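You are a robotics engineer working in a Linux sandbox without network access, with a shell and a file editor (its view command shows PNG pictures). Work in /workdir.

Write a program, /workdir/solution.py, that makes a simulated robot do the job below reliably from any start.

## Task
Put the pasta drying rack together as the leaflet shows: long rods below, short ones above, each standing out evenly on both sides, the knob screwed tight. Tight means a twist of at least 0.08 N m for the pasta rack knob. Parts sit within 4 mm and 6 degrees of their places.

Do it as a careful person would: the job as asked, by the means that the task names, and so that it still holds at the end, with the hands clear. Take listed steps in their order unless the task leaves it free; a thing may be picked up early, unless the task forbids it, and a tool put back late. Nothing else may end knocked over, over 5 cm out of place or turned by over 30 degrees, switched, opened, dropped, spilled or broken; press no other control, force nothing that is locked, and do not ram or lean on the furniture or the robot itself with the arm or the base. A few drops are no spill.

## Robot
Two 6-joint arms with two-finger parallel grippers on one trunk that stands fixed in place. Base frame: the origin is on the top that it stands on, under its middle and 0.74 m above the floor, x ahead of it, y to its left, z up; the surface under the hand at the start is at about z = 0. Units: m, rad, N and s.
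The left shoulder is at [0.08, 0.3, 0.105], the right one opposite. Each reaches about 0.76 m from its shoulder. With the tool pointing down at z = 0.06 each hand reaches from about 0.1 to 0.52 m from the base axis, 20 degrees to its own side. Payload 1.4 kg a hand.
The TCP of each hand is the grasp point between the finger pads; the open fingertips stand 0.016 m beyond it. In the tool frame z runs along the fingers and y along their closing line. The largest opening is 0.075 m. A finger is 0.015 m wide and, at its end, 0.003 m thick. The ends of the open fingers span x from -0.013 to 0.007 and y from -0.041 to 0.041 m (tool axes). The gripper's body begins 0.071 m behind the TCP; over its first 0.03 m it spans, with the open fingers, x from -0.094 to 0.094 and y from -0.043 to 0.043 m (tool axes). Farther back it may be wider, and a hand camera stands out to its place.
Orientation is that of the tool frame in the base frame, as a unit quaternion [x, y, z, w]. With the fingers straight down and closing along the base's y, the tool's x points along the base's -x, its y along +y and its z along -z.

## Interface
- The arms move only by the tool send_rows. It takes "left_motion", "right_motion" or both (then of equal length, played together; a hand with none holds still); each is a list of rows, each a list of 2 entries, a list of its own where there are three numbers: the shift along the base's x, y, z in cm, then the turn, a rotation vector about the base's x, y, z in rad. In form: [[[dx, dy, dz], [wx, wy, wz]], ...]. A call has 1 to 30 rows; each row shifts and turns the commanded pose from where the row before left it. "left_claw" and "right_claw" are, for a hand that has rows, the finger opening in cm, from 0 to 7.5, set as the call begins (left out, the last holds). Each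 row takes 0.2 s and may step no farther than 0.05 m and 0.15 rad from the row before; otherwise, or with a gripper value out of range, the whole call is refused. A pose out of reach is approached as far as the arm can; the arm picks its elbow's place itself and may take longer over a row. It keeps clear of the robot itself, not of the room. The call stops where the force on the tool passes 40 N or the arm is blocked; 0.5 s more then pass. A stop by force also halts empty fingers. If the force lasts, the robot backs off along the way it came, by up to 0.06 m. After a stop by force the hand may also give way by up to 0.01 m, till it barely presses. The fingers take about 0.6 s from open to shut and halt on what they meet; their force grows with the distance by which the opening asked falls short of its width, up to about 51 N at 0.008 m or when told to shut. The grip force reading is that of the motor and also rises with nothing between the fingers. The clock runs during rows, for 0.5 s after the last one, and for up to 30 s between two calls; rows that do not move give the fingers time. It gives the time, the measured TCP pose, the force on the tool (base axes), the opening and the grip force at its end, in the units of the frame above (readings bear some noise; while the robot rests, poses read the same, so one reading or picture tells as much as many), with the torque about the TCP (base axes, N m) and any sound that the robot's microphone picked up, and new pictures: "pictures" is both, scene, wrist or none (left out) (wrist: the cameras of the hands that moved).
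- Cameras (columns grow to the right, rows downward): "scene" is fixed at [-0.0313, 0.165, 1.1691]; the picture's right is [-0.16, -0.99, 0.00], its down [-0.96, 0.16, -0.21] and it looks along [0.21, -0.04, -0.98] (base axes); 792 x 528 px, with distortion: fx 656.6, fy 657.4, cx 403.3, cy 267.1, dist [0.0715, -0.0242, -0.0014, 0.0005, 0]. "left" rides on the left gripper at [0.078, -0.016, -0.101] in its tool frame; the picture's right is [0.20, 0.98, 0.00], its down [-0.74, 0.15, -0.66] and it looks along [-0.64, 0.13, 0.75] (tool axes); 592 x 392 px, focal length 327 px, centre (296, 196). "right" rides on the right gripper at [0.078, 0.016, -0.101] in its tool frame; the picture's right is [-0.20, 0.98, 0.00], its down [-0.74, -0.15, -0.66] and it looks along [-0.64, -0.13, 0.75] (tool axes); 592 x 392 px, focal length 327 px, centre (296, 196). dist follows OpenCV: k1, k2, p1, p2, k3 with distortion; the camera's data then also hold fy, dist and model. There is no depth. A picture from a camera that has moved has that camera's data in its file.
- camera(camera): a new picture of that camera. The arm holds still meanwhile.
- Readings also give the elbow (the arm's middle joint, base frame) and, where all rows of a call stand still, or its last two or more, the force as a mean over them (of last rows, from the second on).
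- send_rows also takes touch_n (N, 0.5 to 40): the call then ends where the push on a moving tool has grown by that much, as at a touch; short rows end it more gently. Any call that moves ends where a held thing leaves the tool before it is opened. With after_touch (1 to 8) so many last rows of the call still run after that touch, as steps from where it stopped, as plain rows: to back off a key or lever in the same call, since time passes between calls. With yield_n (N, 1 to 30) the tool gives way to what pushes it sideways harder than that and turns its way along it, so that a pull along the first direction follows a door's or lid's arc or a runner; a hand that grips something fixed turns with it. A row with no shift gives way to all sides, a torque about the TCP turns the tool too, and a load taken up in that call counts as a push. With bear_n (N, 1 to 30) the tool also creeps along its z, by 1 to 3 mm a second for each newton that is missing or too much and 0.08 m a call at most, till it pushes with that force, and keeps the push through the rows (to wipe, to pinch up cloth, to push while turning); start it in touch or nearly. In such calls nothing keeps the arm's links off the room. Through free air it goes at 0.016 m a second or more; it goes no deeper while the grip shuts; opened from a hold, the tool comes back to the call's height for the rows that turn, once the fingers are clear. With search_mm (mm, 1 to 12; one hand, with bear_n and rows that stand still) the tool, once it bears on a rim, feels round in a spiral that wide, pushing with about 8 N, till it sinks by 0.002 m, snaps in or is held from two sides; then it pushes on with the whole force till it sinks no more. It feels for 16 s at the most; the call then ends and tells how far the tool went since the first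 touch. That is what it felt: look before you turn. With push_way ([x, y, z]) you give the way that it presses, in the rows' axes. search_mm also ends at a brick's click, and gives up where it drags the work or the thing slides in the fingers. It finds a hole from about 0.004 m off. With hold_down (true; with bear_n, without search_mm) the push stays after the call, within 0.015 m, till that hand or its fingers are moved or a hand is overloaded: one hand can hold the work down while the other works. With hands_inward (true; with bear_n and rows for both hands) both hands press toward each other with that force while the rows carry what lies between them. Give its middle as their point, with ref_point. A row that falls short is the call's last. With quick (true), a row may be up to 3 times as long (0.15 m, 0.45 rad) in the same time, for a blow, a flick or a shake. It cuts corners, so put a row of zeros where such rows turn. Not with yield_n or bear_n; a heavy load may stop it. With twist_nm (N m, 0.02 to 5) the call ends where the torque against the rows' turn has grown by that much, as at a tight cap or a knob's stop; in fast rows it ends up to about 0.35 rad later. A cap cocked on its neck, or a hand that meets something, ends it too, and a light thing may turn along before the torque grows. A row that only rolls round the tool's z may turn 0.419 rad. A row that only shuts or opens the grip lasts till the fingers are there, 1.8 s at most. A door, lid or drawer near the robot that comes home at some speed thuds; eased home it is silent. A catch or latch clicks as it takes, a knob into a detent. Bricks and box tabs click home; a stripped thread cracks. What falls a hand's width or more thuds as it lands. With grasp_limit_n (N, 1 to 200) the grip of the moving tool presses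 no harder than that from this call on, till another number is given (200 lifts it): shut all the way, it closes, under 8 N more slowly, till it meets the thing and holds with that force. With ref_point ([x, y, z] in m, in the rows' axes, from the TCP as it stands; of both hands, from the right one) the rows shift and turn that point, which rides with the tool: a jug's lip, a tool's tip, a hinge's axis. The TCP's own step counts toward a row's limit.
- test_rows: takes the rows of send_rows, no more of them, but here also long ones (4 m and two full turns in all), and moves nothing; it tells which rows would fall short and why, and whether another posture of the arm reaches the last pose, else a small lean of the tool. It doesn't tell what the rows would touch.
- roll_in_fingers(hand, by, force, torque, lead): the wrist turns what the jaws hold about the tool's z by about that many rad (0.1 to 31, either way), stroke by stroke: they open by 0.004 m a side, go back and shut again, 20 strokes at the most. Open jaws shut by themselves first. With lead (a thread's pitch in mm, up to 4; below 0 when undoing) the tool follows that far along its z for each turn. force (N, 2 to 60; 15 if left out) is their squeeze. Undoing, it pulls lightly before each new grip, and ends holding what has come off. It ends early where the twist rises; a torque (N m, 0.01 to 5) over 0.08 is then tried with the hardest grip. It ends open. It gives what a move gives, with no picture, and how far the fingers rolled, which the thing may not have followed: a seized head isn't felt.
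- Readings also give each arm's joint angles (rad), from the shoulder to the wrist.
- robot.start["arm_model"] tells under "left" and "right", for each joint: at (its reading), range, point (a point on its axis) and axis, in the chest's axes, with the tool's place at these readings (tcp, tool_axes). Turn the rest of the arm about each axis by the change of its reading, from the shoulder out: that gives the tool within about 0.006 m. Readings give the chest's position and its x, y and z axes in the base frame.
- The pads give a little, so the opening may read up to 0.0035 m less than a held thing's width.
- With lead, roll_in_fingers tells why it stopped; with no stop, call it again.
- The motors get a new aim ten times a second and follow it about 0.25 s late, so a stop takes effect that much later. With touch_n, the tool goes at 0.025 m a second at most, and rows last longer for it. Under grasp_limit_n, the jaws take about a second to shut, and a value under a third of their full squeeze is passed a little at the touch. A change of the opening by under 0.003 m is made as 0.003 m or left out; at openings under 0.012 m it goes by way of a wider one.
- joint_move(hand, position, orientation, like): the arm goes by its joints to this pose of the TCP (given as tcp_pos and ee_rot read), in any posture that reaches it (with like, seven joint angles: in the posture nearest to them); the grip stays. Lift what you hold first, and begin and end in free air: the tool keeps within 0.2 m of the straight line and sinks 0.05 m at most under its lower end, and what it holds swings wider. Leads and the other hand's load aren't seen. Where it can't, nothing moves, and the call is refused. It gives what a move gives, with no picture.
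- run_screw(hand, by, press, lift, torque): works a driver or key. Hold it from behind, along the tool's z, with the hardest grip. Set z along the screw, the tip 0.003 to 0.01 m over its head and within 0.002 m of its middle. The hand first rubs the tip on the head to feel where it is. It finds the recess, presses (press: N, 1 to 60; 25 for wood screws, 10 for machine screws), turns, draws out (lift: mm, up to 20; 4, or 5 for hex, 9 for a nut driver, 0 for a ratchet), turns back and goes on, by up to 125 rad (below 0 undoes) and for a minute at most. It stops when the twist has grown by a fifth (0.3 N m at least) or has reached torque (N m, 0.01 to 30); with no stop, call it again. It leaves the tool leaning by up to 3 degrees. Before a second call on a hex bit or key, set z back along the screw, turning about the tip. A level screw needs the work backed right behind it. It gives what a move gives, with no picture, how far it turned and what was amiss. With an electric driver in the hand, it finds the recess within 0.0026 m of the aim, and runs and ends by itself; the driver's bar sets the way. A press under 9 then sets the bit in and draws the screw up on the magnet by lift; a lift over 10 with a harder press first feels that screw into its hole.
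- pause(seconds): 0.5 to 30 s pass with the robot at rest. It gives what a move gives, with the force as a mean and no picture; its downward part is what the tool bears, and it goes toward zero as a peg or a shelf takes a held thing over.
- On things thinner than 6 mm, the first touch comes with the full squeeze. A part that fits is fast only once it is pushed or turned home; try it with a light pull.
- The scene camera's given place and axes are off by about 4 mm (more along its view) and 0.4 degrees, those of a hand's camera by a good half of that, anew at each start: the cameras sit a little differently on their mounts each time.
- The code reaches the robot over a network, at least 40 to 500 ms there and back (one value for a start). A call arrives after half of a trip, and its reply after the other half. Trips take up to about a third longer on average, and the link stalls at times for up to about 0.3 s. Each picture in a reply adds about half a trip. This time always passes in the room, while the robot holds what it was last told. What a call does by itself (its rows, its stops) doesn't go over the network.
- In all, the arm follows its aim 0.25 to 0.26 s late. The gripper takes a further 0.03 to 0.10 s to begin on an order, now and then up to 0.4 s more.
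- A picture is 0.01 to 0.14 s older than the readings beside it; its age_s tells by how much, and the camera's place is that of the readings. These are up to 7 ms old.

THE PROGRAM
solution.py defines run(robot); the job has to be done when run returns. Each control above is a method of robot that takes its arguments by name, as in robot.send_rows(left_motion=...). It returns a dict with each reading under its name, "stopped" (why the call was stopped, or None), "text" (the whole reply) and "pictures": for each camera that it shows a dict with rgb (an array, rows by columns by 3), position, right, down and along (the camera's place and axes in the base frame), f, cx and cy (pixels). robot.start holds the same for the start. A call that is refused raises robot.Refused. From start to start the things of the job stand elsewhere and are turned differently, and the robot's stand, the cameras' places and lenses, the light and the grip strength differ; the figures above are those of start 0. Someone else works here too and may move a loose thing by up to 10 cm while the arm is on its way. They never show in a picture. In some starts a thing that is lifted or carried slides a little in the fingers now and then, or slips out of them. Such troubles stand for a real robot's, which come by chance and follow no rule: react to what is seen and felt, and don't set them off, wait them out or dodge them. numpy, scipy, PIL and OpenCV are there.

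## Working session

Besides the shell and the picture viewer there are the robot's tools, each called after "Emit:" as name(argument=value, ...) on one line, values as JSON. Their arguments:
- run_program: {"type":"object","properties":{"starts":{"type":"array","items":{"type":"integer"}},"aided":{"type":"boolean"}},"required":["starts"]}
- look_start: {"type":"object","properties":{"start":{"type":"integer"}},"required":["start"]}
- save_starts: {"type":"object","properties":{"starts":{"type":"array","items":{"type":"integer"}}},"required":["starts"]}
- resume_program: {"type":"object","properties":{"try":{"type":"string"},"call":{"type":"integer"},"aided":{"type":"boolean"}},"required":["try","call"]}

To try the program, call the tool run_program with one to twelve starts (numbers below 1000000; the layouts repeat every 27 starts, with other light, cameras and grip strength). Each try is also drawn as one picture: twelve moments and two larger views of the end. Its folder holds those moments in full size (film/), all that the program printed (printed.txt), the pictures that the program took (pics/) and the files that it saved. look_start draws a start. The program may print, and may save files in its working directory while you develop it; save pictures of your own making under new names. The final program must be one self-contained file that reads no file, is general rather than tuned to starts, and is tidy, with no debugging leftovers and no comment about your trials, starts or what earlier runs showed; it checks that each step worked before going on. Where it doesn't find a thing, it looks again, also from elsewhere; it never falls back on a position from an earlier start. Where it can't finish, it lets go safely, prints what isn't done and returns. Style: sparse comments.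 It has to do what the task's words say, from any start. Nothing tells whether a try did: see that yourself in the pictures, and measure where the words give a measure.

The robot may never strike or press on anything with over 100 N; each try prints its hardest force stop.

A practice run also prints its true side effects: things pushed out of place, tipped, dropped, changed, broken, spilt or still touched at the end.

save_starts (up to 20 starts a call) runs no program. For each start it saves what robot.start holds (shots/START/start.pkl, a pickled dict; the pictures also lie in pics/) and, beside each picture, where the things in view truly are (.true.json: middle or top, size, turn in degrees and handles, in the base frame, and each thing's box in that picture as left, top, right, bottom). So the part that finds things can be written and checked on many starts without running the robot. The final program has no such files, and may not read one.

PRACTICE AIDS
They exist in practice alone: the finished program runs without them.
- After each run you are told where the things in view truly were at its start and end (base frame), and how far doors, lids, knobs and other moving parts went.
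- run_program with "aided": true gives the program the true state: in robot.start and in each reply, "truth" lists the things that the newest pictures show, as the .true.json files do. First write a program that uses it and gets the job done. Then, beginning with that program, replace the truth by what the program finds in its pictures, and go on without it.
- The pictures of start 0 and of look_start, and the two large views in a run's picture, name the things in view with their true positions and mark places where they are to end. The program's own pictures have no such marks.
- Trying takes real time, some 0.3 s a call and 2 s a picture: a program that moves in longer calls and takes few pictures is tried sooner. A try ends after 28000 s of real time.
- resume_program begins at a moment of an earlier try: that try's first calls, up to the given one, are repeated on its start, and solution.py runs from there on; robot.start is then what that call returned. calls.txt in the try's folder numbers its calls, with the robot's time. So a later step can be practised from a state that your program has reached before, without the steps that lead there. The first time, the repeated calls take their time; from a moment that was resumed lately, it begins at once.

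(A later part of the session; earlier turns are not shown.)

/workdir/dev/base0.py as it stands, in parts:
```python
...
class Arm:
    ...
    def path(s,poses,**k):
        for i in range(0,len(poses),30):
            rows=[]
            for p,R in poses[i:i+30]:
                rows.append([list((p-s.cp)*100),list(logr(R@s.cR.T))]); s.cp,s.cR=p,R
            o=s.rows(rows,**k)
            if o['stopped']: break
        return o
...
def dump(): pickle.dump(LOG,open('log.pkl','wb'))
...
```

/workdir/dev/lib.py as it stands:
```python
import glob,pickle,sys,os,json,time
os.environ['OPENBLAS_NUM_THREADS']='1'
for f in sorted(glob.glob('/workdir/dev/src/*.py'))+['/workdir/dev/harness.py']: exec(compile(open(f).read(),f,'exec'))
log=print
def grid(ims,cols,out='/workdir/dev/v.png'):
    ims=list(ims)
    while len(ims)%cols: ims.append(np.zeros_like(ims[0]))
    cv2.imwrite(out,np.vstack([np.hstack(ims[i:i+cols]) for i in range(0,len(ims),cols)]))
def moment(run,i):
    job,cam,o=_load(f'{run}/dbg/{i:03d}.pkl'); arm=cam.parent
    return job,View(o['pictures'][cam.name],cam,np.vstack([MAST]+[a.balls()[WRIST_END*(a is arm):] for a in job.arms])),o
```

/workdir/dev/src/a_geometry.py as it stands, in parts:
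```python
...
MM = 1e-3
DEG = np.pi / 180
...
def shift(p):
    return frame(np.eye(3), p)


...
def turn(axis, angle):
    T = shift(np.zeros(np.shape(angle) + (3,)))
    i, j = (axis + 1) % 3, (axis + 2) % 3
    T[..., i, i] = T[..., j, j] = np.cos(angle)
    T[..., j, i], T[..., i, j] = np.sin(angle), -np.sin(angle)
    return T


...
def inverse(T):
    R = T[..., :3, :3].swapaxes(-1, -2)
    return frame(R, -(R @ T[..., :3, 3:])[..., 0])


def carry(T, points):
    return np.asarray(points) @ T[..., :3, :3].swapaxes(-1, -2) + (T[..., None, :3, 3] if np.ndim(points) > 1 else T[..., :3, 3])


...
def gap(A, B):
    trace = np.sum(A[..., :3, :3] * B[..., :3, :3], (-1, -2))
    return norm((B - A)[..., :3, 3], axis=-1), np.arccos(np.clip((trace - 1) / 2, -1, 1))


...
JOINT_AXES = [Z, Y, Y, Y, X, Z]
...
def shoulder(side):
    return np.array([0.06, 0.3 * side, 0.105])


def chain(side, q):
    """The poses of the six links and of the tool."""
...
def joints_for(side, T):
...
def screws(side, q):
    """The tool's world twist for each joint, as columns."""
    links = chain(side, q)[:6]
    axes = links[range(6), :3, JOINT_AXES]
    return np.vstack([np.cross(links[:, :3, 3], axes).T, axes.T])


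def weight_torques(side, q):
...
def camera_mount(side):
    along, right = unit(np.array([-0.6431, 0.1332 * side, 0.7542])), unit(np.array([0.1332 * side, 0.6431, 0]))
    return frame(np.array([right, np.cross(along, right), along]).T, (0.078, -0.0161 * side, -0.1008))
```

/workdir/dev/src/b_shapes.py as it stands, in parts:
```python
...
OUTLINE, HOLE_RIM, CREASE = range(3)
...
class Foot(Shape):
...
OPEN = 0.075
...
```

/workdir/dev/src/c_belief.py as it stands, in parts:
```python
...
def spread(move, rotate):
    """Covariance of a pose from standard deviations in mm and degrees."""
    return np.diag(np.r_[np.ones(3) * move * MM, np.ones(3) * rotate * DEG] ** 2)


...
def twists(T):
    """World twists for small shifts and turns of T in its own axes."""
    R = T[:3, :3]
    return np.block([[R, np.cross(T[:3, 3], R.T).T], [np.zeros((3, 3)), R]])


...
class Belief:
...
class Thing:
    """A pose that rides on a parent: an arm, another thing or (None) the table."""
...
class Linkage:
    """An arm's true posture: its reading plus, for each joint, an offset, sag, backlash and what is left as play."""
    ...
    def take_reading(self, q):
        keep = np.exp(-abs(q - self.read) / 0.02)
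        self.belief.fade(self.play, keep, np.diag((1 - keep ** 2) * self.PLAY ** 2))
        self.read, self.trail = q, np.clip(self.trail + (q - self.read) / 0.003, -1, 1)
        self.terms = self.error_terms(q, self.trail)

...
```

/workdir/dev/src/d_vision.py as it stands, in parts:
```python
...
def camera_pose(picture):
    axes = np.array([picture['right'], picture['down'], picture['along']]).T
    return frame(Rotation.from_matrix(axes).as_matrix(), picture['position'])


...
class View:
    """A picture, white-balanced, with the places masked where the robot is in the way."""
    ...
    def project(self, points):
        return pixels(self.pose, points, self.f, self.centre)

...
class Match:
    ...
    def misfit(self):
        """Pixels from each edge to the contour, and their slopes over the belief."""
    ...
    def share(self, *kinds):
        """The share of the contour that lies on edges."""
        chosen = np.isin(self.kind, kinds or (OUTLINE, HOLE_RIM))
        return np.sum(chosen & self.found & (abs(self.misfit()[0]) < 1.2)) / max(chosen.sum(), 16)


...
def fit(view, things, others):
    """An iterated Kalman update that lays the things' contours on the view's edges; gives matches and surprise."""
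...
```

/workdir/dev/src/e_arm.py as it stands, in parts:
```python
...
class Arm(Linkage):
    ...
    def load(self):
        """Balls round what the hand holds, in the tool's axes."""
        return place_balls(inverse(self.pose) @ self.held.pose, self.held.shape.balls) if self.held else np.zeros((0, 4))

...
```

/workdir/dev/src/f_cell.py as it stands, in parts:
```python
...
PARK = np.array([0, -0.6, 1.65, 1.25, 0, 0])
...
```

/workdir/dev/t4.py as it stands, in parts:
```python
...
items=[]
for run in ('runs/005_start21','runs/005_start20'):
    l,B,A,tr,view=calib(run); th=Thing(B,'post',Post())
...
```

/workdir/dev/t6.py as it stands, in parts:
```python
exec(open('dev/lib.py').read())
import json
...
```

View /workdir/dev/v.png

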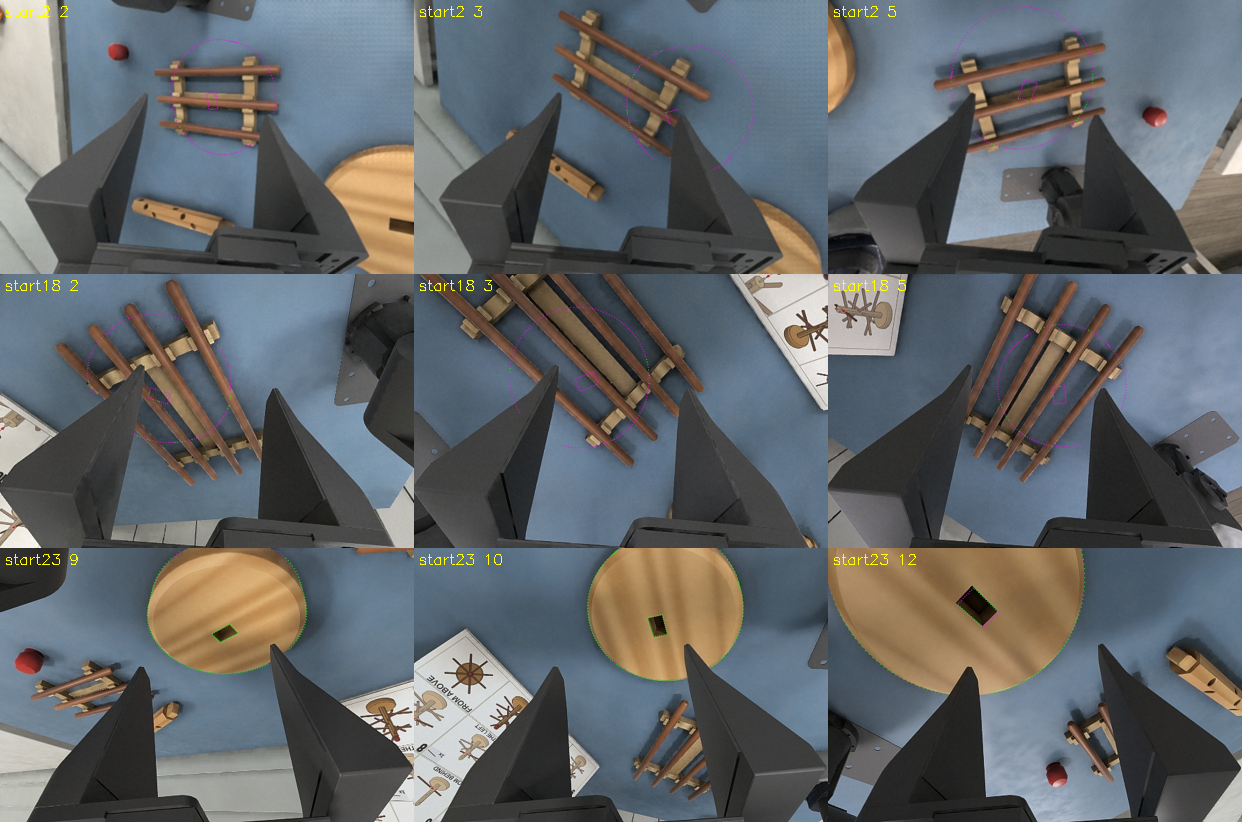

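```bash
cd /workdir && cat > dev/t8.py <<'E'
exec(open('dev/lib.py').read())
# camera pose measurements relative to the true foot
out=[]
def measure(pic,name,footT,opening=OPEN):
    B=Belief(); a=Linkage(B,name); q=joints_for(a.side,camera_pose(pic)@inverse(camera_mount(a.side))); a.take_reading(q)
    foot=Thing(B,'foot',Foot()); foot.put(footT,spread(0,0)); v=View(pic,a.camera)
    m=fit(v,[foot],[foot])[0][0]
    if m.share(OUTLINE)<0.7: return None
    cam=Thing(B,'c'); 
    for _ in range(2):
        cam.put(v.pose,spread(0,0)); v.camera=cam; foot.put(foot.pose,spread(1.5,1.5)); m=fit(v,[foot],[foot])[0][0]
    if m.share(OUTLINE)<0.8 or m.share(HOLE_RIM)<0.7: return None
    r,J=m.misfit(); J=J[:,foot.slot]; uv=v.project(carry(foot.pose,m.points))[0]-v.centre
    rad=np.sum(m.normal*uv,1)
    J=np.c_[J,rad,m.normal,rad*np.sum(uv**2,1)/v.f**2,m.kind==0,m.kind==1]
    w=m.found/(1+(r/0.7)**2)**2; w/=0.3**2*(1+w.sum()/60)
    H=J.T*w@J; g=-J.T*w@r
    return q,inverse(v.pose)@foot.pose,H,g,np.sqrt(np.sum(w*r*r)/w.sum())
for run in ('004_start22','005_start20','005_start21'):
    l=pickle.load(open(f'runs/{run}/log.pkl','rb')); t=[t for o in l[:3] for t in o['truth'] if 'foot' in t['name']][0]; F=shift(np.array(t['centre'])*[1,1,0])@turn(Z,t['yaw']*DEG)
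    for h in ('left','right'):
        rows=[];prev=PARK
        for o in l:
            if o.get('hand')==h and h in o['pictures'] and o['tag'] in('foot',''):
                m=measure(o['pictures'][h],h,F); q=joints_for(1 if h=='left' else -1,camera_pose(o['pictures'][h])@inverse(camera_mount(1 if h=='left' else -1)))
                if m: rows.append(m+(np.clip((q-prev)/0.003,-1,1),))
                prev=q
        print(run,h,len(rows)); 
        if rows: out.append((run,h,F,rows))
for s in (1,3,6,7,8,12,14,22,23,26):
    rows={'left':[],'right':[]}; F=None
    for i in range(1,17):
        if not os.path.exists(f'runs/010_start{s}/dbg/{i:03d}.pkl'): continue
        job,v,o=moment(f'runs/010_start{s}',i); t=[t for t in o['truth'] if 'foot' in t['name']]
        if not t or not v.camera.parent: continue
        t=t[0]; F2=shift(np.array(t['centre'])*[1,1,0])@turn(Z,t['yaw']*DEG)
        if F is not None and gap(F,F2)[0]>0.002: print(s,'moved at',i); break
        F=F2; h=v.camera.name; m=measure(o['pictures'][h],h,F)
        if m: rows[h].append(m+(v.camera.parent.trail,))
    print(s,[len(r) for r in rows.values()],np.mean([m[4] for r in rows.values() for m in r]))
    out+=[(s,h,F,r) for h,r in rows.items() if r]
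pickle.dump(out,open('dev/meas.pkl','wb'))
E
python dev/t8.py
cat > dev/t9.py <<'E'
exec(open('dev/lib.py').read())
D=pickle.load(open('dev/meas.pkl','rb'))
groups={}
def build(run,h,F,rows):
    side=1 if h=='left' else -1; n=len(rows); blocks=[]; ys=[]
    for k,(q,M,H,g,rms,trail) in enumerate(rows):
        L=chain(side,q); C=L[6]@camera_mount(side); Cm=F@inverse(M)
        qm=joints_for(side,Cm@inverse(camera_mount(side)))
        # linearise about the measured posture
        S=screws(side,qm); L=chain(side,qm); A=-np.linalg.inv(twists(F)); y=np.r_[A@S@(qm-q),np.zeros(6)]
        tq=weight_torques(side,q); c={}
        def put(name,cols,sig,per=False,intr=None):
            cols=np.atleast_2d(cols.T).T; B=np.zeros((12,cols.shape[1]))
            if intr is None: B[:6]=A@cols
            else: B[6:]=cols
            if per: Z_=np.zeros((12,n*B.shape[1])); Z_[:,k*B.shape[1]:(k+1)*B.shape[1]]=B; B=Z_
            c[name]=B; groups.setdefault(name,sig)
        for j in range(6):
            s=S[:,j]*DEG
            put(f'off{j}',s,2); put(f'play{j}',s,0.1,True); put(f'trail{j}',s*trail[j],0.1)
            put(f'gain{j}',s*(q[j]-[0,0.4,1.3,1.2,0,0][j]),0.3); put(f'harm{j}',np.c_[s*np.sin(2*q[j]),s*np.cos(2*q[j])],0.15)
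            if j: put(f'sag{j}',s*tq[j],0.3); put(f'sgn{j}',s*np.tanh(tq[j]/0.05),0.15)
            put(f'lt{j}',twists(L[j])[:,:3]*MM,1); put(f'lr{j}',twists(L[j])[:,[3+a for a in range(3) if a!=JOINT_AXES[j]]]*DEG,0.3)
        put('camt',twists(Cm)[:,:3]*MM,2.5); put('camr',twists(Cm)[:,3:]*DEG,0.3)
        put('_foot',twists(F)*[.3*MM,.3*MM,.1*MM,0,0,.3*DEG],1)
        I=np.eye(6); put('f',I[:,0]*0.01,1,intr=1); put('pp',I[:,1:3],2,intr=1); put('k1',I[:,3]*0.01,2,intr=1); put('swell',I[:,4:],0.3,True,intr=1); put('swo',I[:,4],0.3,intr=1); put('swh',I[:,5],0.3,intr=1)
        w,V=np.linalg.eigh(H); w=np.maximum(w,1e-9); W=np.sqrt(w)[:,None]*V.T
        blocks.append({a:W@b for a,b in c.items()}); ys.append(W@y+V.T@g/np.sqrt(w))
    return {a:np.vstack([b[a] for b in blocks]) for a in groups},np.concatenate(ys)
data=[build(*d) for d in D]
def ard(names,its=60):
    sig={a:groups[a] for a in names}; mu={a:0. for a in names}
    for it in range(its):
        num={a:0 for a in names}; den=dict(num); mn=dict(num); md=dict(num); ll=0; posts=[]
        for c,y in data:
            K=np.eye(len(y))+sum(sig[a]**2*c[a]@c[a].T for a in names); r=y-sum(mu[a]*c[a][:,0] for a in names)
            Ki=np.linalg.inv(K); al=Ki@r; ll-=0.5*(r@al+np.linalg.slogdet(K)[1])
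            for a in names: t=c[a].T@al; num[a]+=t@t; d=np.sum(c[a]*(Ki@c[a])); den[a]+=d
            posts.append((Ki,r,{a:mu[a]+sig[a]**2*c[a].T@al for a in names}))
        one=[a for a in names if data[0][0][a].shape[1]==1 and not a.startswith('gain')]
        N=sum(np.hstack([c[a] for a in one]).T@p[0]@np.hstack([c[a] for a in one]) for (c,y),p in zip(data,posts))+np.diag([1/groups[a]**2 for a in one])
        b=sum(np.hstack([c[a] for a in one]).T@p[0]@p[1] for (c,y),p in zip(data,posts))-[mu[a]/groups[a]**2 for a in one]
        for a,d in zip(one,np.linalg.solve(N,b)): mu[a]+=d
        for a in names:
            if a[0]!='_' and it: sig[a]*=(num[a]/den[a])**0.25
    print('ll',round(ll,1),' '.join(f'{a}={mu[a]:.2f}~{sig[a]:.2f}' if mu[a] else f'{a}~{sig[a]:.2f}' for a in sorted(names) if sig[a]>0.015 or abs(mu[a])>0.02)); return posts
base=[a for a in groups if a.rstrip('012345') in('off','play','trail','sag','sgn','camt','camr','_foot','swell')]
p=ard(base,25); ard(base+['f','pp','k1','swo','swh'],25); p=ard(list(groups),30)
for d,x in zip(D,p):
    side=1 if d[1]=='left' else -1; q=np.array([0,0.44,1.29,1.41,0,0]); tq=weight_torques(side,q)
    e=np.array([x[2][f'off{j}'][0]+(x[2][f'sag{j}'][0]*tq[j]+x[2][f'sgn{j}'][0]*np.tanh(tq[j]/.05) if j else 0) for j in range(6)])
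    print(d[0],d[1],e.round(1),((chain(side,q+e*DEG)[6]-chain(side,q)[6])[:3,3]*1e3).round(0),x[2]['camt'].round(1),x[2]['f'].round(1))
E
time python dev/t9.py
```

```text
004_start22 left 0
004_start22 right 0
005_start20 left 23
005_start20 right 24
005_start21 left 23
005_start21 right 24
1 [6, 5] 0.20430813526775105
3 [6, 5] 0.2044213452768138
6 [5, 5] 0.19503035459138068
7 [5, 5] 0.22661634720423196
8 moved at 14
8 [5, 5] 0.18422914597607945
12 [5, 6] 0.23932640109734002
14 [5, 5] 0.2099468585276571
22 [5, 5] 0.21502043280193975
23 [6, 8] 0.23672940914882343
26 [6, 5] 0.19918660752167386
ll -4355.0 _foot~1.00 camr~0.32 camt~3.53 off0=0.48~1.66 off1=-2.02~1.75 off2=1.64~1.41 off3=-1.38~2.97 off4=0.04~1.16 off5=-0.44~2.04 play0~0.23 play1~0.33 play2~0.40 play3~0.29 play4~0.16 play5~0.44 sag1=0.23~0.18 sag2=0.05~0.05 sag3=-0.08~0.63 sag4=-0.74~1.63 sag5=0.07~0.93 sgn1=-0.04~0.29 sgn2=0.01~0.11 sgn3=0.15~0.15 sgn4=0.21~0.06 sgn5=0.31~0.46 swell~0.10 trail0=0.03~0.22 trail1=-0.09~0.00 trail2=0.05~0.18 trail3=0.07~0.03 trail4=0.06~0.15 trail5=-0.05~0.06
ll -4112.2 _foot~1.00 camr~0.16 camt~3.06 f=0.19~0.62 k1=-0.06~0.40 off0=0.47~1.66 off1=-1.36~1.47 off2=1.30~1.35 off3=-1.22~2.98 off4=0.05~1.10 off5=-0.45~2.04 play0~0.17 play1~0.19 play2~0.30 play3~0.21 play4~0.15 play5~0.39 pp~0.82 sag1=0.15~0.15 sag2=0.06~0.08 sag3=0.03~0.43 sag4=-0.57~1.09 sag5=0.07~0.63 sgn1=-0.08~0.01 sgn2=0.01~0.10 sgn3=0.12~0.02 sgn4=0.15~0.03 sgn5=0.29~0.31 swh=0.07~0.09 swo=-0.83~0.46 trail0=-0.05~0.04 trail1=-0.06~0.00 trail2=0.01~0.19 trail3=0.04~0.01 trail4=0.02~0.13 trail5=-0.01~0.03
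ll -3617.6 _foot~1.00 camr~0.16 camt~1.77 f=-0.44~0.09 gain0~1.00 gain1~0.21 gain4~0.61 gain5~0.08 harm0~0.26 harm1~0.06 harm4~0.21 harm5~0.15 k1=-0.13~0.24 lr0~0.37 lr1~0.05 lr2~0.03 lr3~0.42 lr4~0.61 lr5~0.06 lt0~5.30 lt1~2.00 lt2~1.36 lt3~2.26 lt4~2.18 lt5~0.71 off0=0.17~0.90 off1=-1.50~0.10 off2=1.82~0.07 off3=-0.38~3.12 off4=0.07~0.94 off5=-0.31~1.92 play0~0.05 play1~0.08 play2~0.03 play3~0.06 play4~0.11 play5~0.11 pp~0.76 sag1=0.09~0.00 sag2=-0.19~0.03 sag3=0.43~0.01 sag4=-0.39~0.70 sag5=0.11~0.28 sgn1=0.02~0.17 sgn3=0.03~0.02 sgn4=0.18~0.06 sgn5=0.47~0.13 swh=0.01~0.08 swo=-0.37~0.33 trail0=-0.10~0.05 trail2=-0.01~0.04 trail3=-0.02~0.00 trail5=-0.05~0.00
005_start20 left [ 0.7 -0.7  0.9  3.  -0.6 -1.5] [-16.   5.   4.] [-0.8  0.2 -0.6] [-0.5]
005_start20 right [ 0.5 -0.7  0.9 -1.8  1.  -0.5] [ 4. -0. -0.] [ 1.3 -0.3 -1.2] [-0.4]
005_start21 left [ 0.7 -0.7  0.9  4.4 -0.7  1.2] [-22.   7.   5.] [-1.2 -2.5 -3.3] [-0.5]
005_start21 right [-0.6 -0.7  0.9  1.1 -0.6  0.6] [-8. -1.  2.] [-2.8 -1.3 -0.4] [-0.4]
1 left [-1.2 -0.5  0.8 -4.7  0.8 -1.3] [ 17. -11.  -3.] [1.3 1.  0.1] [-0.5]
1 right [ 0.  -0.7  0.9  0.2  1.3  2.4] [-4. -2.  1.] [ 2.6 -0.6  0.4] [-0.4]
3 left [-0.  -0.7  0.9 -0.2  1.4  0.4] [-3. -4.  1.] [ 0.7  0.6 -0.7] [-0.4]
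3 right [-0.1 -0.8  0.9 -2.8 -0.3  1.3] [ 8.  1. -1.] [-1.6  1.4  0.4] [-0.4]
6 left [-0.9 -0.6  0.9 -3.  -0.7  1.7] [ 9. -2. -2.] [1.  2.6 1.1] [-0.4]
6 right [ 0.2 -0.6  1.  -6.9 -1.1 -0.6] [26.  4. -4.] [-1.6  2.5 -0. ] [-0.5]
7 left [ 2.1 -0.7  1.   8.3 -0.2  1.6] [-38.  13.   9.] [ 0.3 -0.6  1.6] [-0.4]
7 right [-0.8 -0.7  0.9  0.4 -0.2 -3.3] [-5. -6.  1.] [ 0.5 -0.4  0.6] [-0.5]
8 left [-0.6 -0.7  0.9 -0.7 -1.6 -1.9] [-1. -0.  0.] [-1.9  1.7  1.2] [-0.4]
8 right [ 1.1 -0.8  0.9 -3.5  1.1 -3.8] [11.  0. -1.] [ 0.6 -1.3 -3.1] [-0.4]
12 left [ 0.3 -0.7  0.9 -2.3  0.4  1.4] [ 6.  2. -1.] [ 2.9  1.3 -1.2] [-0.4]
12 right [ 0.4 -0.6  0.9  0.7  0.6 -4. ] [-7. -3.  1.] [0.4 1.2 1.8] [-0.4]
14 left [ 0.9 -0.6  0.9  0.7  0.1 -0.8] [-6.  4.  1.] [-1.  -0.1 -0.8] [-0.4]
14 right [-0.2 -0.6  0.9 -0.6  0.9  1.6] [-1. -3. -0.] [1.  0.9 0.7] [-0.4]
22 left [ 0.2 -0.7  0.9 -2.5 -0.9 -1.3] [ 7.  3. -1.] [-0.5 -0.3 -0.4] [-0.4]
22 right [-0.6 -0.7  0.9 -0.7 -0.6 -1. ] [-1. -2.  0.] [ 1.6  0.1 -0.9] [-0.4]
23 left [ 0.5 -0.7  1.   3.7  0.5  1.6] [-19.   3.   4.] [-1.5 -2.8 -2.6] [-0.4]
23 right [ 1.5 -0.9  0.9 -1.5  1.2 -1.6] [3. 4. 1.] [ 0.7  1.4 -0.5] [-0.4]
26 left [-0.  -0.6  0.9 -1.4  0.1 -1.3] [ 2. -1. -1.] [-0.   0.1 -1.6] [-0.5]
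26 right [-0.1 -0.7  0.9 -1.  -0.4  1.4] [1. 2. 0.] [-0.4  0.2 -0.7] [-0.4]
real	0m6.210s
user	0m6.048s
sys	0m0.115s
```

```bash
cd /workdir && sed -i '/^p=ard(base/,$d' dev/t9.py && cat > dev/t10.py <<'E'
exec(open('dev/t9.py').read())
np.set_printoptions(precision=1)
p=ard(list(groups),60)
for d,x in sorted(zip(D,p),key=lambda a:a[1][2]['off3'][0]):
    side=1 if d[1]=='left' else -1; x=x[2]
    E=np.array([((d[2]@inverse(r[1])@inverse(camera_mount(side)))-chain(side,r[0])[6])[:3,3]*1e3 for r in d[3]])
    print(str(d[0])[-2:],d[1][0],np.r_[x['off0'],x['off3'],x['off4'],x['off5']],'tcp',E.mean(0),*[f"{k}{x[k]}" for k in ('lt0','lt1','lt3','lt4','lr0','lr3','lr4','gain0','gain4')])
E
python dev/t10.py | sed 's/  */ /g'
```

```text
ll -3614.9 _foot~1.00 camr~0.18 camt~1.77 f=-0.45~0.03 gain0~1.00 gain1~0.23 gain4~0.61 gain5~0.03 harm0~0.27 harm1~0.03 harm4~0.22 harm5~0.15 k1=-0.14~0.23 lr0~0.37 lr3~0.45 lr4~0.63 lr5~0.03 lt0~5.35 lt1~2.04 lt2~1.36 lt3~2.33 lt4~2.17 lt5~0.71 off0=0.16~0.90 off1=-1.50~0.02 off2=1.81~0.01 off3=-0.38~3.15 off4=0.07~0.93 off5=-0.31~1.91 play0~0.05 play1~0.08 play3~0.07 play4~0.10 play5~0.11 pp~0.76 sag1=0.09~0.00 sag2=-0.19~0.01 sag3=0.43~0.00 sag4=-0.38~0.67 sag5=0.12~0.29 sgn1=0.02~0.18 sgn3=0.03~0.01 sgn4=0.18~0.07 sgn5=0.49~0.13 swh=0.01~0.08 swo=-0.36~0.32 trail0=-0.10~0.05 trail2=-0.01~0.05 trail3=-0.02~0.00 trail5=-0.05~0.00
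6 r [ 0.2 -6.9 -1. -0.6] tcp [-18.7 9.3 5.2] lt0[-8.9 3.2 1.7] lt1[-0.7 0.5 -1.6] lt3[-0. 0.6 1.4] lt4[-0. 2.7 -2.4] lr0[-0.5 0.4] lr3[-0.3 -0.1] lr4[ 0.9 -0. ] gain0[1.5] gain4[0.]
1 l [-1.3 -4.7 0.8 -1.2] tcp [-7.3 -5. 1.2] lt0[-9.6 2.1 -3.4] lt1[5.2 0.3 2.1] lt3[2.8 0.4 1. ] lt4[ 2.5 -0.4 -0.8] lr0[0.1 0.4] lr3[ 0.2 -1.3] lr4[ 0.8 -0.1] gain0[2.3] gain4[-0.4]
8 r [ 1.1 -3.5 1.1 -3.8] tcp [-12.1 9.7 6.1] lt0[-5. 2.3 -8.8] lt1[0.3 0.3 1.8] lt3[-1.4 0.4 -1.4] lt4[-1.2 1.3 -2.3] lr0[-0.3 -0.3] lr3[0.2 0.2] lr4[ 0.2 -0.4] gain0[1.6] gain4[0.4]
6 l [-0.9 -2.9 -0.7 1.7] tcp [-7.8 -6.2 -2.9] lt0[-2.5 -0.2 -3.6] lt1[ 0.5 -0. -0.2] lt3[-0.3 -0. 1.8] lt4[-0.3 -3.9 -1.3] lr0[0.2 0.3] lr3[-0.2 -0.1] lr4[0.6 0.2] gain0[0.7] gain4[0.8]
3 r [-0.1 -2.8 -0.3 1.2] tcp [-9.8 -0.8 3.8] lt0[-4.8 1.5 -3.7] lt1[-0.9 0.2 -1.1] lt3[0.5 0.3 1.2] lt4[ 0.4 3.2 -0.8] lr0[-0.1 -0.3] lr3[-0.1 -0.2] lr4[-0.4 0.2] gain0[0.4] gain4[0.1]
22 l [ 0.2 -2.5 -0.8 -1.3] tcp [-8.7 -0.7 3.6] lt0[-4.7 -0.7 -4. ] lt1[-0.2 -0.1 -0. ] lt3[ 1.3 -0.1 1.3] lt4[ 1.1 -2.6 -0.1] lr0[ 0.1 -0.2] lr3[-0.2 0.2] lr4[-0.4 -0.1] gain0[0.9] gain4[0.2]
12 l [ 0.4 -2.3 0.4 1.4] tcp [-6.4 -1.8 2. ] lt0[-5.2 0.3 -2.9] lt1[-0.3 0. 0.1] lt3[0. 0.1 2.3] lt4[ 0. -0.3 -2.6] lr0[ 0.2 -0.1] lr3[0.1 0.2] lr4[-0. 0.2] gain0[0.9] gain4[0.6]
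20 r [ 0.4 -1.8 0.9 -0.4] tcp [-4.7 4.9 3.4] lt0[-1.4 -0.1 -1. ] lt1[-0.7 -0. 0.5] lt3[-0.6 -0. 3.5] lt4[-0.5 1.9 -1.1] lr0[-0.1 -0.2] lr3[ 0.2 -0.1] lr4[-0.2 -0. ] gain0[0.5] gain4[0.3]
23 r [ 1.5 -1.4 1.1 -1.6] tcp [-1.3 -0.2 -3.5] lt0[-1.8 -1. -1.7] lt1[ 0.3 -0.1 -2.5] lt3[-1.1 -0.2 4. ] lt4[-1. -0.2 -1.9] lr0[-0.3 0.2] lr3[0.3 0.6] lr4[ 0.2 -0.1] gain0[0.3] gain4[1.]
26 l [-0. -1.4 0.1 -1.3] tcp [-7. 0.1 1.9] lt0[-4.8 -0.1 -5.2] lt1[-1.4 -0. -0.9] lt3[-1.9 -0. 2. ] lt4[-1.7 -0.4 -2. ] lr0[ 0. -0.2] lr3[ 0. -0.5] lr4[-0.6 -0.1] gain0[0.5] gain4[0.6]
26 r [-0.1 -1. -0.4 1.4] tcp [-5.4 -3.4 -1.5] lt0[-1.4 -1.4 -4. ] lt1[-0.3 -0.2 -1.4] lt3[ 1.2 -0.3 1.1] lt4[ 1.1 1. -1. ] lr0[-0. -0.1] lr3[-0.1 -0.2] lr4[-0.6 0.2] gain0[0.3] gain4[0.4]
22 r [-0.6 -0.7 -0.6 -1. ] tcp [-5.8 0.4 0.3] lt0[ 0.3 -0.6 -4.2] lt1[ 0.4 -0.1 1.1] lt3[ 0.5 -0.1 0.2] lt4[ 0.4 1.5 -1.2] lr0[-0.5 -0.1] lr3[-0.1 -0. ] lr4[-0.3 -0.1] gain0[0.6] gain4[0.4]
8 l [-0.6 -0.6 -1.6 -1.9] tcp [-1.8 1.5 -3.9] lt0[ 2.2 1. -4.4] lt1[-0.2 0.1 -0.2] lt3[0.6 0.2 2.1] lt4[ 0.5 -1.8 -0.3] lr0[ 0.2 -0.1] lr3[-0.4 -0.2] lr4[-0. -0.2] gain0[0.3] gain4[0.6]
14 r [-0.2 -0.6 0.9 1.6] tcp [-2.3 -1.1 -2.7] lt0[ 2.3 1.1 -2.5] lt1[0.1 0.2 0.5] lt3[1. 0.2 0.7] lt4[ 0.9 2.1 -0.1] lr0[-0.1 0.1] lr3[0.2 0. ] lr4[-0.2 0.2] gain0[0.3] gain4[0.1]
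3 l [-0.1 -0.2 1.3 0.4] tcp [-3.2 0.6 0.1] lt0[ 0.4 2.2 -5. ] lt1[-1.9 0.3 -0.9] lt3[-3.1 0.4 0.2] lt4[-2.7 -0.3 -1.3] lr0[ 0.6 -0.3] lr3[ 0.3 -0.7] lr4[0.3 0.1] gain0[0.3] gain4[0.8]
1 r [0. 0.2 1.3 2.4] tcp [-0.9 -0.9 -7.6] lt0[ 3.8 1. -6.9] lt1[-0.9 0.1 -0.7] lt3[0.3 0.2 0.6] lt4[0.3 2. 1. ] lr0[-0.1 0. ] lr3[0.3 0.1] lr4[-0.3 0.3] gain0[0.1] gain4[0.4]
7 r [-0.8 0.5 -0.2 -3.2] tcp [ 0.3 0.3 -4.1] lt0[ 4.9 2.2 -5.5] lt1[1.3 0.3 0.1] lt3[-1.3 0.4 -0.4] lt4[-1.2 -0.9 1. ] lr0[0.2 0.1] lr3[-0.1 -0.2] lr4[ 0.3 -0.3] gain0[0.1] gain4[0.4]
14 l [ 0.9 0.8 0.1 -0.7] tcp [-2.6 5.3 -3. ] lt0[-2.4 -0.3 -4. ] lt1[ 1. -0. -0.9] lt3[-1.6 -0.1 1.2] lt4[-1.4 -0.2 -0.9] lr0[-0.1 0.2] lr3[ 0. -0.2] lr4[-0.2 -0. ] gain0[-0.3] gain4[0.6]
12 r [ 0.4 0.8 0.6 -4. ] tcp [ -2.2 0.2 -11.2] lt0[ 3.6 0. -5.9] lt1[-0.2 0. 0.9] lt3[1.8 0. 1.5] lt4[1.5 3.3 0.9] lr0[-0.4 0.2] lr3[0.1 0. ] lr4[-0.7 -0.4] gain0[-0.4] gain4[0.5]
21 r [-0.6 1.1 -0.6 0.6] tcp [ 0.3 -5. -4.3] lt0[ 2. -1.5 -5. ] lt1[ 0.1 -0.2 0.7] lt3[-1. -0.3 2.6] lt4[-0.9 2.4 0.8] lr0[-0.3 -0.1] lr3[-0.1 0.2] lr4[-0.1 0.1] gain0[-0.] gain4[0.4]
20 l [ 0.7 3.1 -0.6 -1.5] tcp [-0.1 8.4 -5. ] lt0[ 8. 0.5 -7.4] lt1[0.1 0.1 3.2] lt3[-0.6 0.1 3.4] lt4[-0.5 -1.8 -0.9] lr0[ 0.3 -0.1] lr3[-0.2 -0.1] lr4[-0.5 -0.1] gain0[-0.6] gain4[0.4]
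23 l [0.5 3.7 0.5 1.5] tcp [ 7.3 17.6 -14.7] lt0[ 6.2 0.5 -7.8] lt1[-1.6 0.1 -0. ] lt3[ 0.4 0.1 -0.8] lt4[ 0.4 -0.3 -0.3] lr0[0.1 0.1] lr3[0.1 0.3] lr4[0.1 0.2] gain0[-1.] gain4[-0.3]
21 l [ 0.7 4.5 -0.6 1.2] tcp [-0.3 11.9 -7.5] lt0[11.3 1. -9.2] lt1[0.6 0.1 3.2] lt3[-0.3 0.2 2.6] lt4[-0.2 -3.5 -1.3] lr0[0.6 0.1] lr3[-0.2 -0.1] lr4[-0.7 0.2] gain0[-1.] gain4[0.5]
7 l [ 2. 8.5 -0.2 1.6] tcp [ 12.2 17.9 -13.7] lt0[17.6 -1.5 -4.8] lt1[-1.5 -0.2 2.4] lt3[-0.8 -0.3 -0.4] lt4[-0.7 2.7 2.3] lr0[-0.1 0.1] lr3[-0. 0.2] lr4[-1.5 0.2] gain0[-1.5] gain4[-0.2]
```

```bash
cd /workdir && python - <<'E'
p='dev/t9.py'; s=open(p).read()
s=s.replace("        put('camt'","""        for a in range(3):
            put(f'wt{a}',np.eye(6)[a]*MM,8); put(f'wr{a}',twists(shift(shoulder(side)))[:,3+a]*DEG,.2)
        for j in (0,4,5): put(f'side{j}',S[:,j]*DEG*side,0.3)
        put('camt'""")
open(p,'w').write(s)
E
cat > dev/t10.py <<'E'
exec(open('dev/t9.py').read())
np.set_printoptions(precision=1)
p=ard(list(groups),60)
p=ard([a for a in groups if a.rstrip('012345') in('off','play','trail','sag','sgn','camt','camr','_foot','swell','wt','f','k','pp','swo','swh','side')],60)
for d,x in sorted(zip(D,p),key=lambda a:a[1][2]['off3'][0]):
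    side=1 if d[1]=='left' else -1; x=x[2];q=np.array([0,0.44,1.29,1.41,0,0]); e=np.array([x[f'off{j}'][0] for j in range(6)])
    w=np.r_[x['wt0'],x['wt1'],x['wt2']]
    print(str(d[0])[-2:],d[1][0],e,w,(chain(side,q+e*DEG)[6]-chain(side,q)[6])[:3,3]*1e3+w)
E
python dev/t10.py | sed 's/  */ /g'
```

```text
ll -3195.6 _foot~1.00 camr~0.16 camt~1.74 f=-0.01~0.04 gain0~0.05 gain5~0.02 harm0~0.03 harm4~0.06 harm5~0.13 k1=0.03~0.12 lr0~0.04 lr1~0.02 lr4~0.18 lt0~1.04 lt1~0.73 lt2~0.58 lt3~0.07 lt4~0.89 lt5~0.70 off0=0.10~0.39 off1=-0.20~0.31 off2=0.67~0.22 off3=-0.33~2.65 off4=0.06~0.90 off5=-0.40~1.92 play0~0.05 play1~0.05 play3~0.06 play4~0.06 play5~0.08 pp~0.62 sag1=0.06~0.01 sag2=-0.05~0.00 sag3=0.32~0.00 sag4=0.02~0.04 sag5=0.12~0.04 sgn1=0.13~0.10 sgn2=0.00~0.02 sgn3=0.06~0.04 sgn4=0.15~0.01 sgn5=0.47~0.04 side0=-0.00~0.06 side4=0.05~0.14 side5=0.00~0.29 swh=0.01~0.09 swo=-0.42~0.20 trail0=-0.13~0.02 trail2=-0.01~0.02 trail3=-0.02~0.00 trail4=-0.03~0.00 trail5=-0.03~0.00 wr0=0.05~0.42 wr1=-1.03~0.39 wr2=0.00~0.04 wt0=-1.83~10.72 wt1=0.33~1.61 wt2=-5.77~1.91
ll -3592.1 _foot~1.00 camr~0.19 camt~2.00 f=-0.33~0.06 k1=-0.10~0.16 off0=0.10~0.32 off1=-0.89~0.28 off2=0.71~0.31 off3=-0.18~2.62 off4=0.06~0.93 off5=-0.49~1.95 play0~0.13 play1~0.15 play2~0.11 play3~0.08 play4~0.17 play5~0.32 pp~0.64 sag1=0.07~0.00 sag2=-0.12~0.05 sag3=0.12~0.00 sag4=-0.88~0.96 sag5=0.10~0.00 sgn2=0.00~0.02 sgn4=0.18~0.04 sgn5=0.44~0.00 side0=0.00~0.05 side4=-0.29~0.14 side5=0.08~0.29 swh=0.01~0.08 swo=-0.38~0.26 trail0=-0.07~0.00 trail2=0.03~0.02 trail3=-0.03~0.00 trail4=0.07~0.09 trail5=-0.03~0.00 wt0=-3.04~10.83 wt1=0.27~2.39 wt2=-6.28~2.44
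6 r [ 0. -0.8 0.8 -5.6 -1.1 -1. ] [-22.5 -2. -3.6] [-2. 0.7 -5. ]
1 l [ 0.1 -0.8 0.5 -3.1 0.8 -1.6] [-15.7 0.4 -2.6] [-5. -2.6 -1.6]
8 r [ 0.6 -1.1 0.4 -2.8 1.3 -4.1] [-17. 4.3 -4.9] [-6.7 1. -1.7]
3 r [-0.2 -1.2 0.6 -2.5 -0.6 1. ] [-13.5 -3.3 -6.8] [-5.8 -2. -4.1]
22 l [ 0.1 -1. 0.6 -2.2 -0.7 -1.1] [-15.1 1.3 -7.2] [-8.2 2.8 -5.4]
26 l [ 0.2 -1.3 0.9 -1.9 0.6 -2. ] [-7.8 0.7 -4.5] [-3.8 -1. -1.6]
6 l [-0.1 -0.6 0.6 -1.9 -0.7 1.8] [-11.9 -1.5 -5.4] [-6.3 1.2 -5.5]
23 r [ 0.3 -0.7 1.1 -1.6 1.5 -1.5] [-4.8 2.5 -3.5] [-2.5 -1.3 -4.7]
12 l [ 0. -1.3 0.6 -1.5 0.8 1.5] [-8.7 0.8 -4.5] [-5. -0.3 -0.4]
20 r [ 0.4 -1. 0.6 -1.4 0.9 -0.3] [-6.1 2.4 -5.1] [-3.1 2.1 -2.7]
3 l [ 0.1 -0.7 1. -0.7 1. 0.1] [-2.1 2. -3.8] [-3.4 -0.6 -4.2]
26 r [-0.2 -1.1 0.6 -0.6 -0.7 1.4] [-6.1 -3.1 -8.2] [-5.9 -1.3 -4.7]
8 l [-0.2 -0.9 0.7 -0.3 -1.7 -2.1] [-4.9 -1.7 -7.1] [-6.5 0.1 -4.7]
14 r [-0. -0.7 0.7 -0.3 0.8 1.8] [-5.2 1.2 -6. ] [-6.8 0.3 -4.6]
22 r [ 0.1 -1.1 0.4 0. -0.5 -1. ] [-3.1 -0.8 -5.8] [-5.4 0.2 -1.3]
1 r [ 0.2 -0.9 0.8 0.2 1.4 2.7] [-3.1 1.7 -8.9] [-7.2 0.7 -6.9]
7 r [-0.1 -0.4 0.5 0.8 -0.9 -3.3] [ 3.3 2.2 -5.4] [-2.1 1.6 -4.3]
12 r [ 0.2 -1. 0.9 0.9 0.7 -4.5] [ 0.3 3.2 -10.7] [-7.1 -1.2 -7.4]
14 l [ 0.1 -0.7 0.7 1.1 0.6 -1.4] [ 2.6 2. -6.8] [-4.9 -0.4 -4.3]
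21 r [ 0. -0.7 0.6 1.4 -0.6 1.1] [ 3.6 -0.2 -6.8] [-4.8 2.6 -3.8]
20 l [ 0.2 -0.8 0.7 2.8 -0.6 -2. ] [ 8.7 -1.3 -9.2] [-5.7 0.2 -4.7]
21 l [ 0.2 -0.6 0.8 3.7 -0.9 0.8] [10.9 -2.8 -9.4] [-7.5 1.4 -5.3]
23 l [ 0.4 -0.9 1. 4.1 0.5 1.3] [12.7 0.4 -7.6] [-8.4 2. -2.3]
7 l [ 0.3 -0.9 1. 6.8 -0.3 0.3] [26.8 -1.9 -7.8] [-5.5 0.8 0.4]
```

```bash
cd /workdir && python - <<'E'
p='dev/t9.py'; s=open(p).read()
s=s.replace("put(f'off{j}',s,2);","q0=np.array([0,0.44,1.29,1.41,0,0]); p0=chain(side,q0)[6][:3,3]; s0=screws(side,q0)[:,j]*DEG\n            put(f'off{j}',s-np.r_[s0[:3]+np.cross(s0[3:],p0),0,0,0],2);")
s=s.replace("twists(shift(shoulder(side)))[:,3+a]","twists(shift(p0))[:,3+a]")
open(p,'w').write(s)
E
cat > dev/t10.py <<'E'
exec(open('dev/t9.py').read())
np.set_printoptions(precision=1)
p=ard(list(groups),60)
core=('off','play','trail','sag','sgn','camt','camr','_foot','swell','wt','wr','swo','swh')
p=ard([a for a in groups if a.rstrip('012345') in core],60)
p=ard([a for a in groups if a.rstrip('012345') in core+('pp','side')],60)
for d,x in zip(D,p):
    x=x[2]; g=lambda k,n: np.array([x[f'{k}{j}'][0] for j in range(n)])
    print(str(d[0])[-2:],d[1][0],g('off',6),g('wt',3),g('wr',3),x['pp'],x['swo'])
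E
python dev/t10.py | sed 's/  */ /g'
```

```text
ll -3115.3 _foot~1.00 camr~0.15 camt~1.79 f=0.07~0.08 gain0~0.16 harm0~0.07 harm1~0.02 harm4~0.05 harm5~0.15 k1=0.06~0.11 lr2~0.03 lr4~0.13 lt0~0.18 lt1~0.50 lt2~0.29 lt3~0.26 lt4~0.75 lt5~0.72 off0=0.01~0.26 off1=-0.36~0.37 off2=0.58~0.21 off3=-0.35~2.69 off4=0.07~0.90 off5=-0.42~1.96 play0~0.05 play1~0.05 play3~0.06 play4~0.06 play5~0.10 pp~0.64 sag1=0.06~0.01 sag2=-0.03~0.00 sag3=0.31~0.00 sag4=-0.08~0.01 sag5=0.11~0.08 sgn1=0.15~0.07 sgn3=0.06~0.03 sgn4=0.15~0.01 sgn5=0.44~0.06 side0=-0.04~0.00 side4=0.08~0.03 side5=-0.02~0.15 swh=0.02~0.09 swo=-0.48~0.20 trail0=-0.13~0.02 trail2=-0.01~0.03 trail4=-0.03~0.00 trail5=-0.03~0.00 wr0=0.03~0.25 wr1=-1.03~0.38 wr2=0.00~0.03 wt0=-2.13~0.01 wt1=-0.15~0.00 wt2=1.14~0.02
ll -3175.4 _foot~1.00 camr~0.20 camt~2.10 off0=0.03~0.25 off1=-0.15~0.46 off2=0.32~0.28 off3=-0.29~2.72 off4=0.08~0.93 off5=-0.45~1.97 play0~0.06 play1~0.05 play2~0.03 play3~0.07 play4~0.08 play5~0.17 sag1=0.06~0.01 sag3=0.28~0.01 sag4=-0.09~0.06 sag5=0.11~0.00 sgn1=0.10~0.08 sgn2=0.00~0.02 sgn3=0.07~0.04 sgn4=0.16~0.02 sgn5=0.46~0.00 swh=0.01~0.09 swo=-0.38~0.18 trail0=-0.11~0.02 trail2=-0.01~0.03 trail3=-0.02~0.00 trail4=-0.02~0.00 wr0=0.05~0.33 wr1=-0.97~0.48 wr2=0.00~0.03 wt0=-1.85~1.14 wt1=-0.19~1.03 wt2=0.37~0.79
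ll -3156.9 _foot~1.00 camr~0.17 camt~2.09 off0=0.01~0.25 off1=-0.27~0.48 off2=0.35~0.27 off3=-0.32~2.71 off4=0.08~0.91 off5=-0.45~1.64 play0~0.06 play1~0.05 play2~0.03 play3~0.07 play4~0.08 play5~0.17 pp~0.59 sag1=0.06~0.01 sag3=0.26~0.01 sag4=-0.15~0.04 sag5=0.11~0.00 sgn1=0.10~0.09 sgn3=0.07~0.04 sgn4=0.17~0.03 sgn5=0.44~0.00 side0=-0.09~0.11 side4=0.00~0.13 side5=0.00~1.08 swh=0.01~0.09 swo=-0.41~0.18 trail0=-0.12~0.01 trail2=-0.01~0.03 trail3=-0.02~0.00 trail4=-0.02~0.00 wr0=0.05~0.23 wr1=-0.95~0.45 wr2=0.00~0.03 wt0=-1.35~0.84 wt1=-0.18~0.41 wt2=0.82~0.44
20 l [ 0. -0.1 0.2 2.7 -0.4 -2.1] [-1.7 -0.1 0.5] [-0.2 -1.3 0. ] [-0.3 -0.8] [-0.2]
20 r [-0. -0.3 0.2 -1.6 0.8 -0.7] [-1.1 -0.1 0.8] [ 0.3 -0.8 -0. ] [-0.5 -0.8] [-0.5]
21 l [-0.1 0.2 0.4 3.7 -0.2 -0.1] [-2.2 -0.1 0.6] [-0.1 -1.7 -0. ] [-0.2 -1. ] [-0.2]
21 r [-0.2 0. 0.1 1.1 -0.8 -0.2] [-1.1 0. 0.8] [ 0.3 -1.1 -0. ] [-0.3 -0.8] [-0.6]
1 l [ 0.2 -0.2 0.3 -3.6 0.7 -0.5] [-1.6 -0.4 1.1] [-0.2 -0.7 0. ] [-0.4 0. ] [-0.6]
1 r [ 0.2 -0.5 0.4 0.3 0.9 1.6] [-1.8 -0. 0.7] [ 0.2 -1.2 0. ] [-0.1 -0.7] [-0.5]
3 l [ 0. 0.7 0.1 -0.5 1.2 0.2] [-0.5 -0.2 0.9] [ 0.1 -1.6 0. ] [ 0.1 -1.1] [-0.3]
3 r [-0.1 -0.9 0.4 -2.7 -0.9 1.6] [-1.2 -0.4 0.8] [ 0.2 -1. -0. ] [-0.1 -0.3] [-0.2]
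6 l [-0.1 -0.2 0.3 -2.1 -0.2 1.2] [-1.6 -0.3 0.8] [-0.2 -1.3 -0. ] [ 0.1 -0.7] [-0.5]
6 r [-0.2 -0.7 0.6 -5.8 -1.4 -0.6] [-0.8 -0.2 0.5] [-0. -0.7 -0. ] [-0.3 -0.1] [-0.5]
7 l [ 0.2 -0.7 0.6 7. -0.2 0.4] [-1.7 -0.3 0.8] [-0.1 -0.7 0. ] [-0.4 -0. ] [-0.5]
7 r [-0.3 0.1 0.1 0.7 -0.8 -2.4] [-0.7 -0.1 0.7] [ 0.3 -0.9 -0. ] [-0.1 -0.5] [-0.5]
8 l [-0.4 -0.5 0.3 -0.5 -1.6 -2.1] [-1.7 -0.1 0.7] [-0.2 -1. -0. ] [-0.5 0.6] [-0.4]
8 r [ 0.5 -0.7 -0. -3.1 1.4 -3.7] [-2.6 -0. 0.8] [ 0.4 -0.6 0. ] [ 0.2 -0.5] [-0.5]
12 l [-0.1 0.2 0.4 -2.1 0.7 0.6] [-1. -0.1 1.2] [ 0. -1.6 -0. ] [ 0.3 -0.3] [-0.4]
12 r [ 0.2 -0.3 0.6 0.7 0.1 -2.6] [-1.8 -0.2 0.7] [ 0.1 -1.7 0. ] [-0.3 -0. ] [-0.3]
14 l [ 0.1 -0.1 0.3 1.1 0.8 -1. ] [-1.1 -0.2 1. ] [-0.2 -1.2 0. ] [ 0.6 -0.3] [-0.6]
14 r [ 0. -0.5 0.2 -0.4 0.5 1.2] [-1.6 -0.2 0.8] [ 0.2 -0.8 0. ] [-0.3 -0.4] [-0.5]
22 l [-0.2 -0.8 0.3 -2.4 -0.5 -2.1] [-1.5 -0. 0.7] [-0. -1.2 -0. ] [0.2 0.5] [-0.2]
22 r [ 0. -0. 0.4 -0.7 -0.6 -0.6] [-1.2 -0.3 1.2] [-0. -1.4 0. ] [-0.1 -0.3] [-0.5]
23 l [ 0.2 -0.8 0.6 4. 1. 0.6] [-1.3 -0.1 0.7] [ 0. -0.8 0. ] [0.4 0.1] [-0.2]
23 r [ 0.3 0.6 0.6 -1.4 1.7 -0.3] [-0.7 -0.5 1. ] [ 0.1 -1.7 0. ] [-0.2 0.4] [-0.6]
26 l [ 0.2 -0.4 0.8 -1.9 0.6 -1.3] [-0.6 -0.2 1.1] [-0.1 -1.7 0. ] [-0.2 -0.2] [-0.2]
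26 r [-0. -0.7 0.2 -0.8 -0.8 1.7] [-1.2 -0.3 0.7] [ 0.3 -1. -0. ] [ 0.1 -0.2] [-0.3]
```

```bash
cd /workdir && python - <<'E'
p='dev/t9.py'; s=open(p).read()
s=s.replace("put(f'off{j}',s-np.r_[s0[:3]+np.cross(s0[3:],p0),0,0,0],2);","t0=weight_torques(side,q0); put(f'off{j}',s-(np.r_[s0[:3]+np.cross(s0[3:],p0),0,0,0] if j>2 else s0),2);")
s=s.replace("put(f'sag{j}',s*tq[j],0.3); put(f'sgn{j}',s*np.tanh(tq[j]/0.05),0.15)","put(f'sag{j}',s*tq[j]-s0*t0[j],0.3); put(f'sgn{j}',s*np.tanh(tq[j]/0.05)-s0*np.tanh(t0[j]/.05),0.15)")
s=s.replace("        put('camt'","        put('ws0',twists(shift(p0))[:,3]*DEG*side,.2)\n        put('camt'")
open(p,'w').write(s)
E
cat > dev/t10.py <<'E'
exec(open('dev/t9.py').read())
np.set_printoptions(precision=2)
core=('off','play','trail','sag','sgn','camt','camr','_foot','swell','wt','wr','swo','swh','ws')
p=ard([a for a in groups if a.rstrip('012345') in core],60)
print([np.mean([x[2][k] for x in p[i::2]],0) for k in ('camt','camr') for i in (0,1)],[np.std([x[2][k] for x in p],0) for k in ('camt','camr')])
p=ard([a for a in groups if a.rstrip('012345') in core or a=='harm5'],60)
E
python dev/t10.py | sed 's/  */ /g'
```

```text
ll nan _foot~1.00
[array([nan, nan, nan]), array([nan, nan, nan]), array([nan, nan, nan]), array([nan, nan, nan])] [array([nan, nan, nan]), array([nan, nan, nan])]
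ll nan _foot~1.00<string>:50: RuntimeWarning: invalid value encountered in scalar divide
numpy/linalg/_linalg.py:2374: RuntimeWarning: invalid value encountered in slogdet
  sign, logdet = _umath_linalg.slogdet(a, signature=signature)
```

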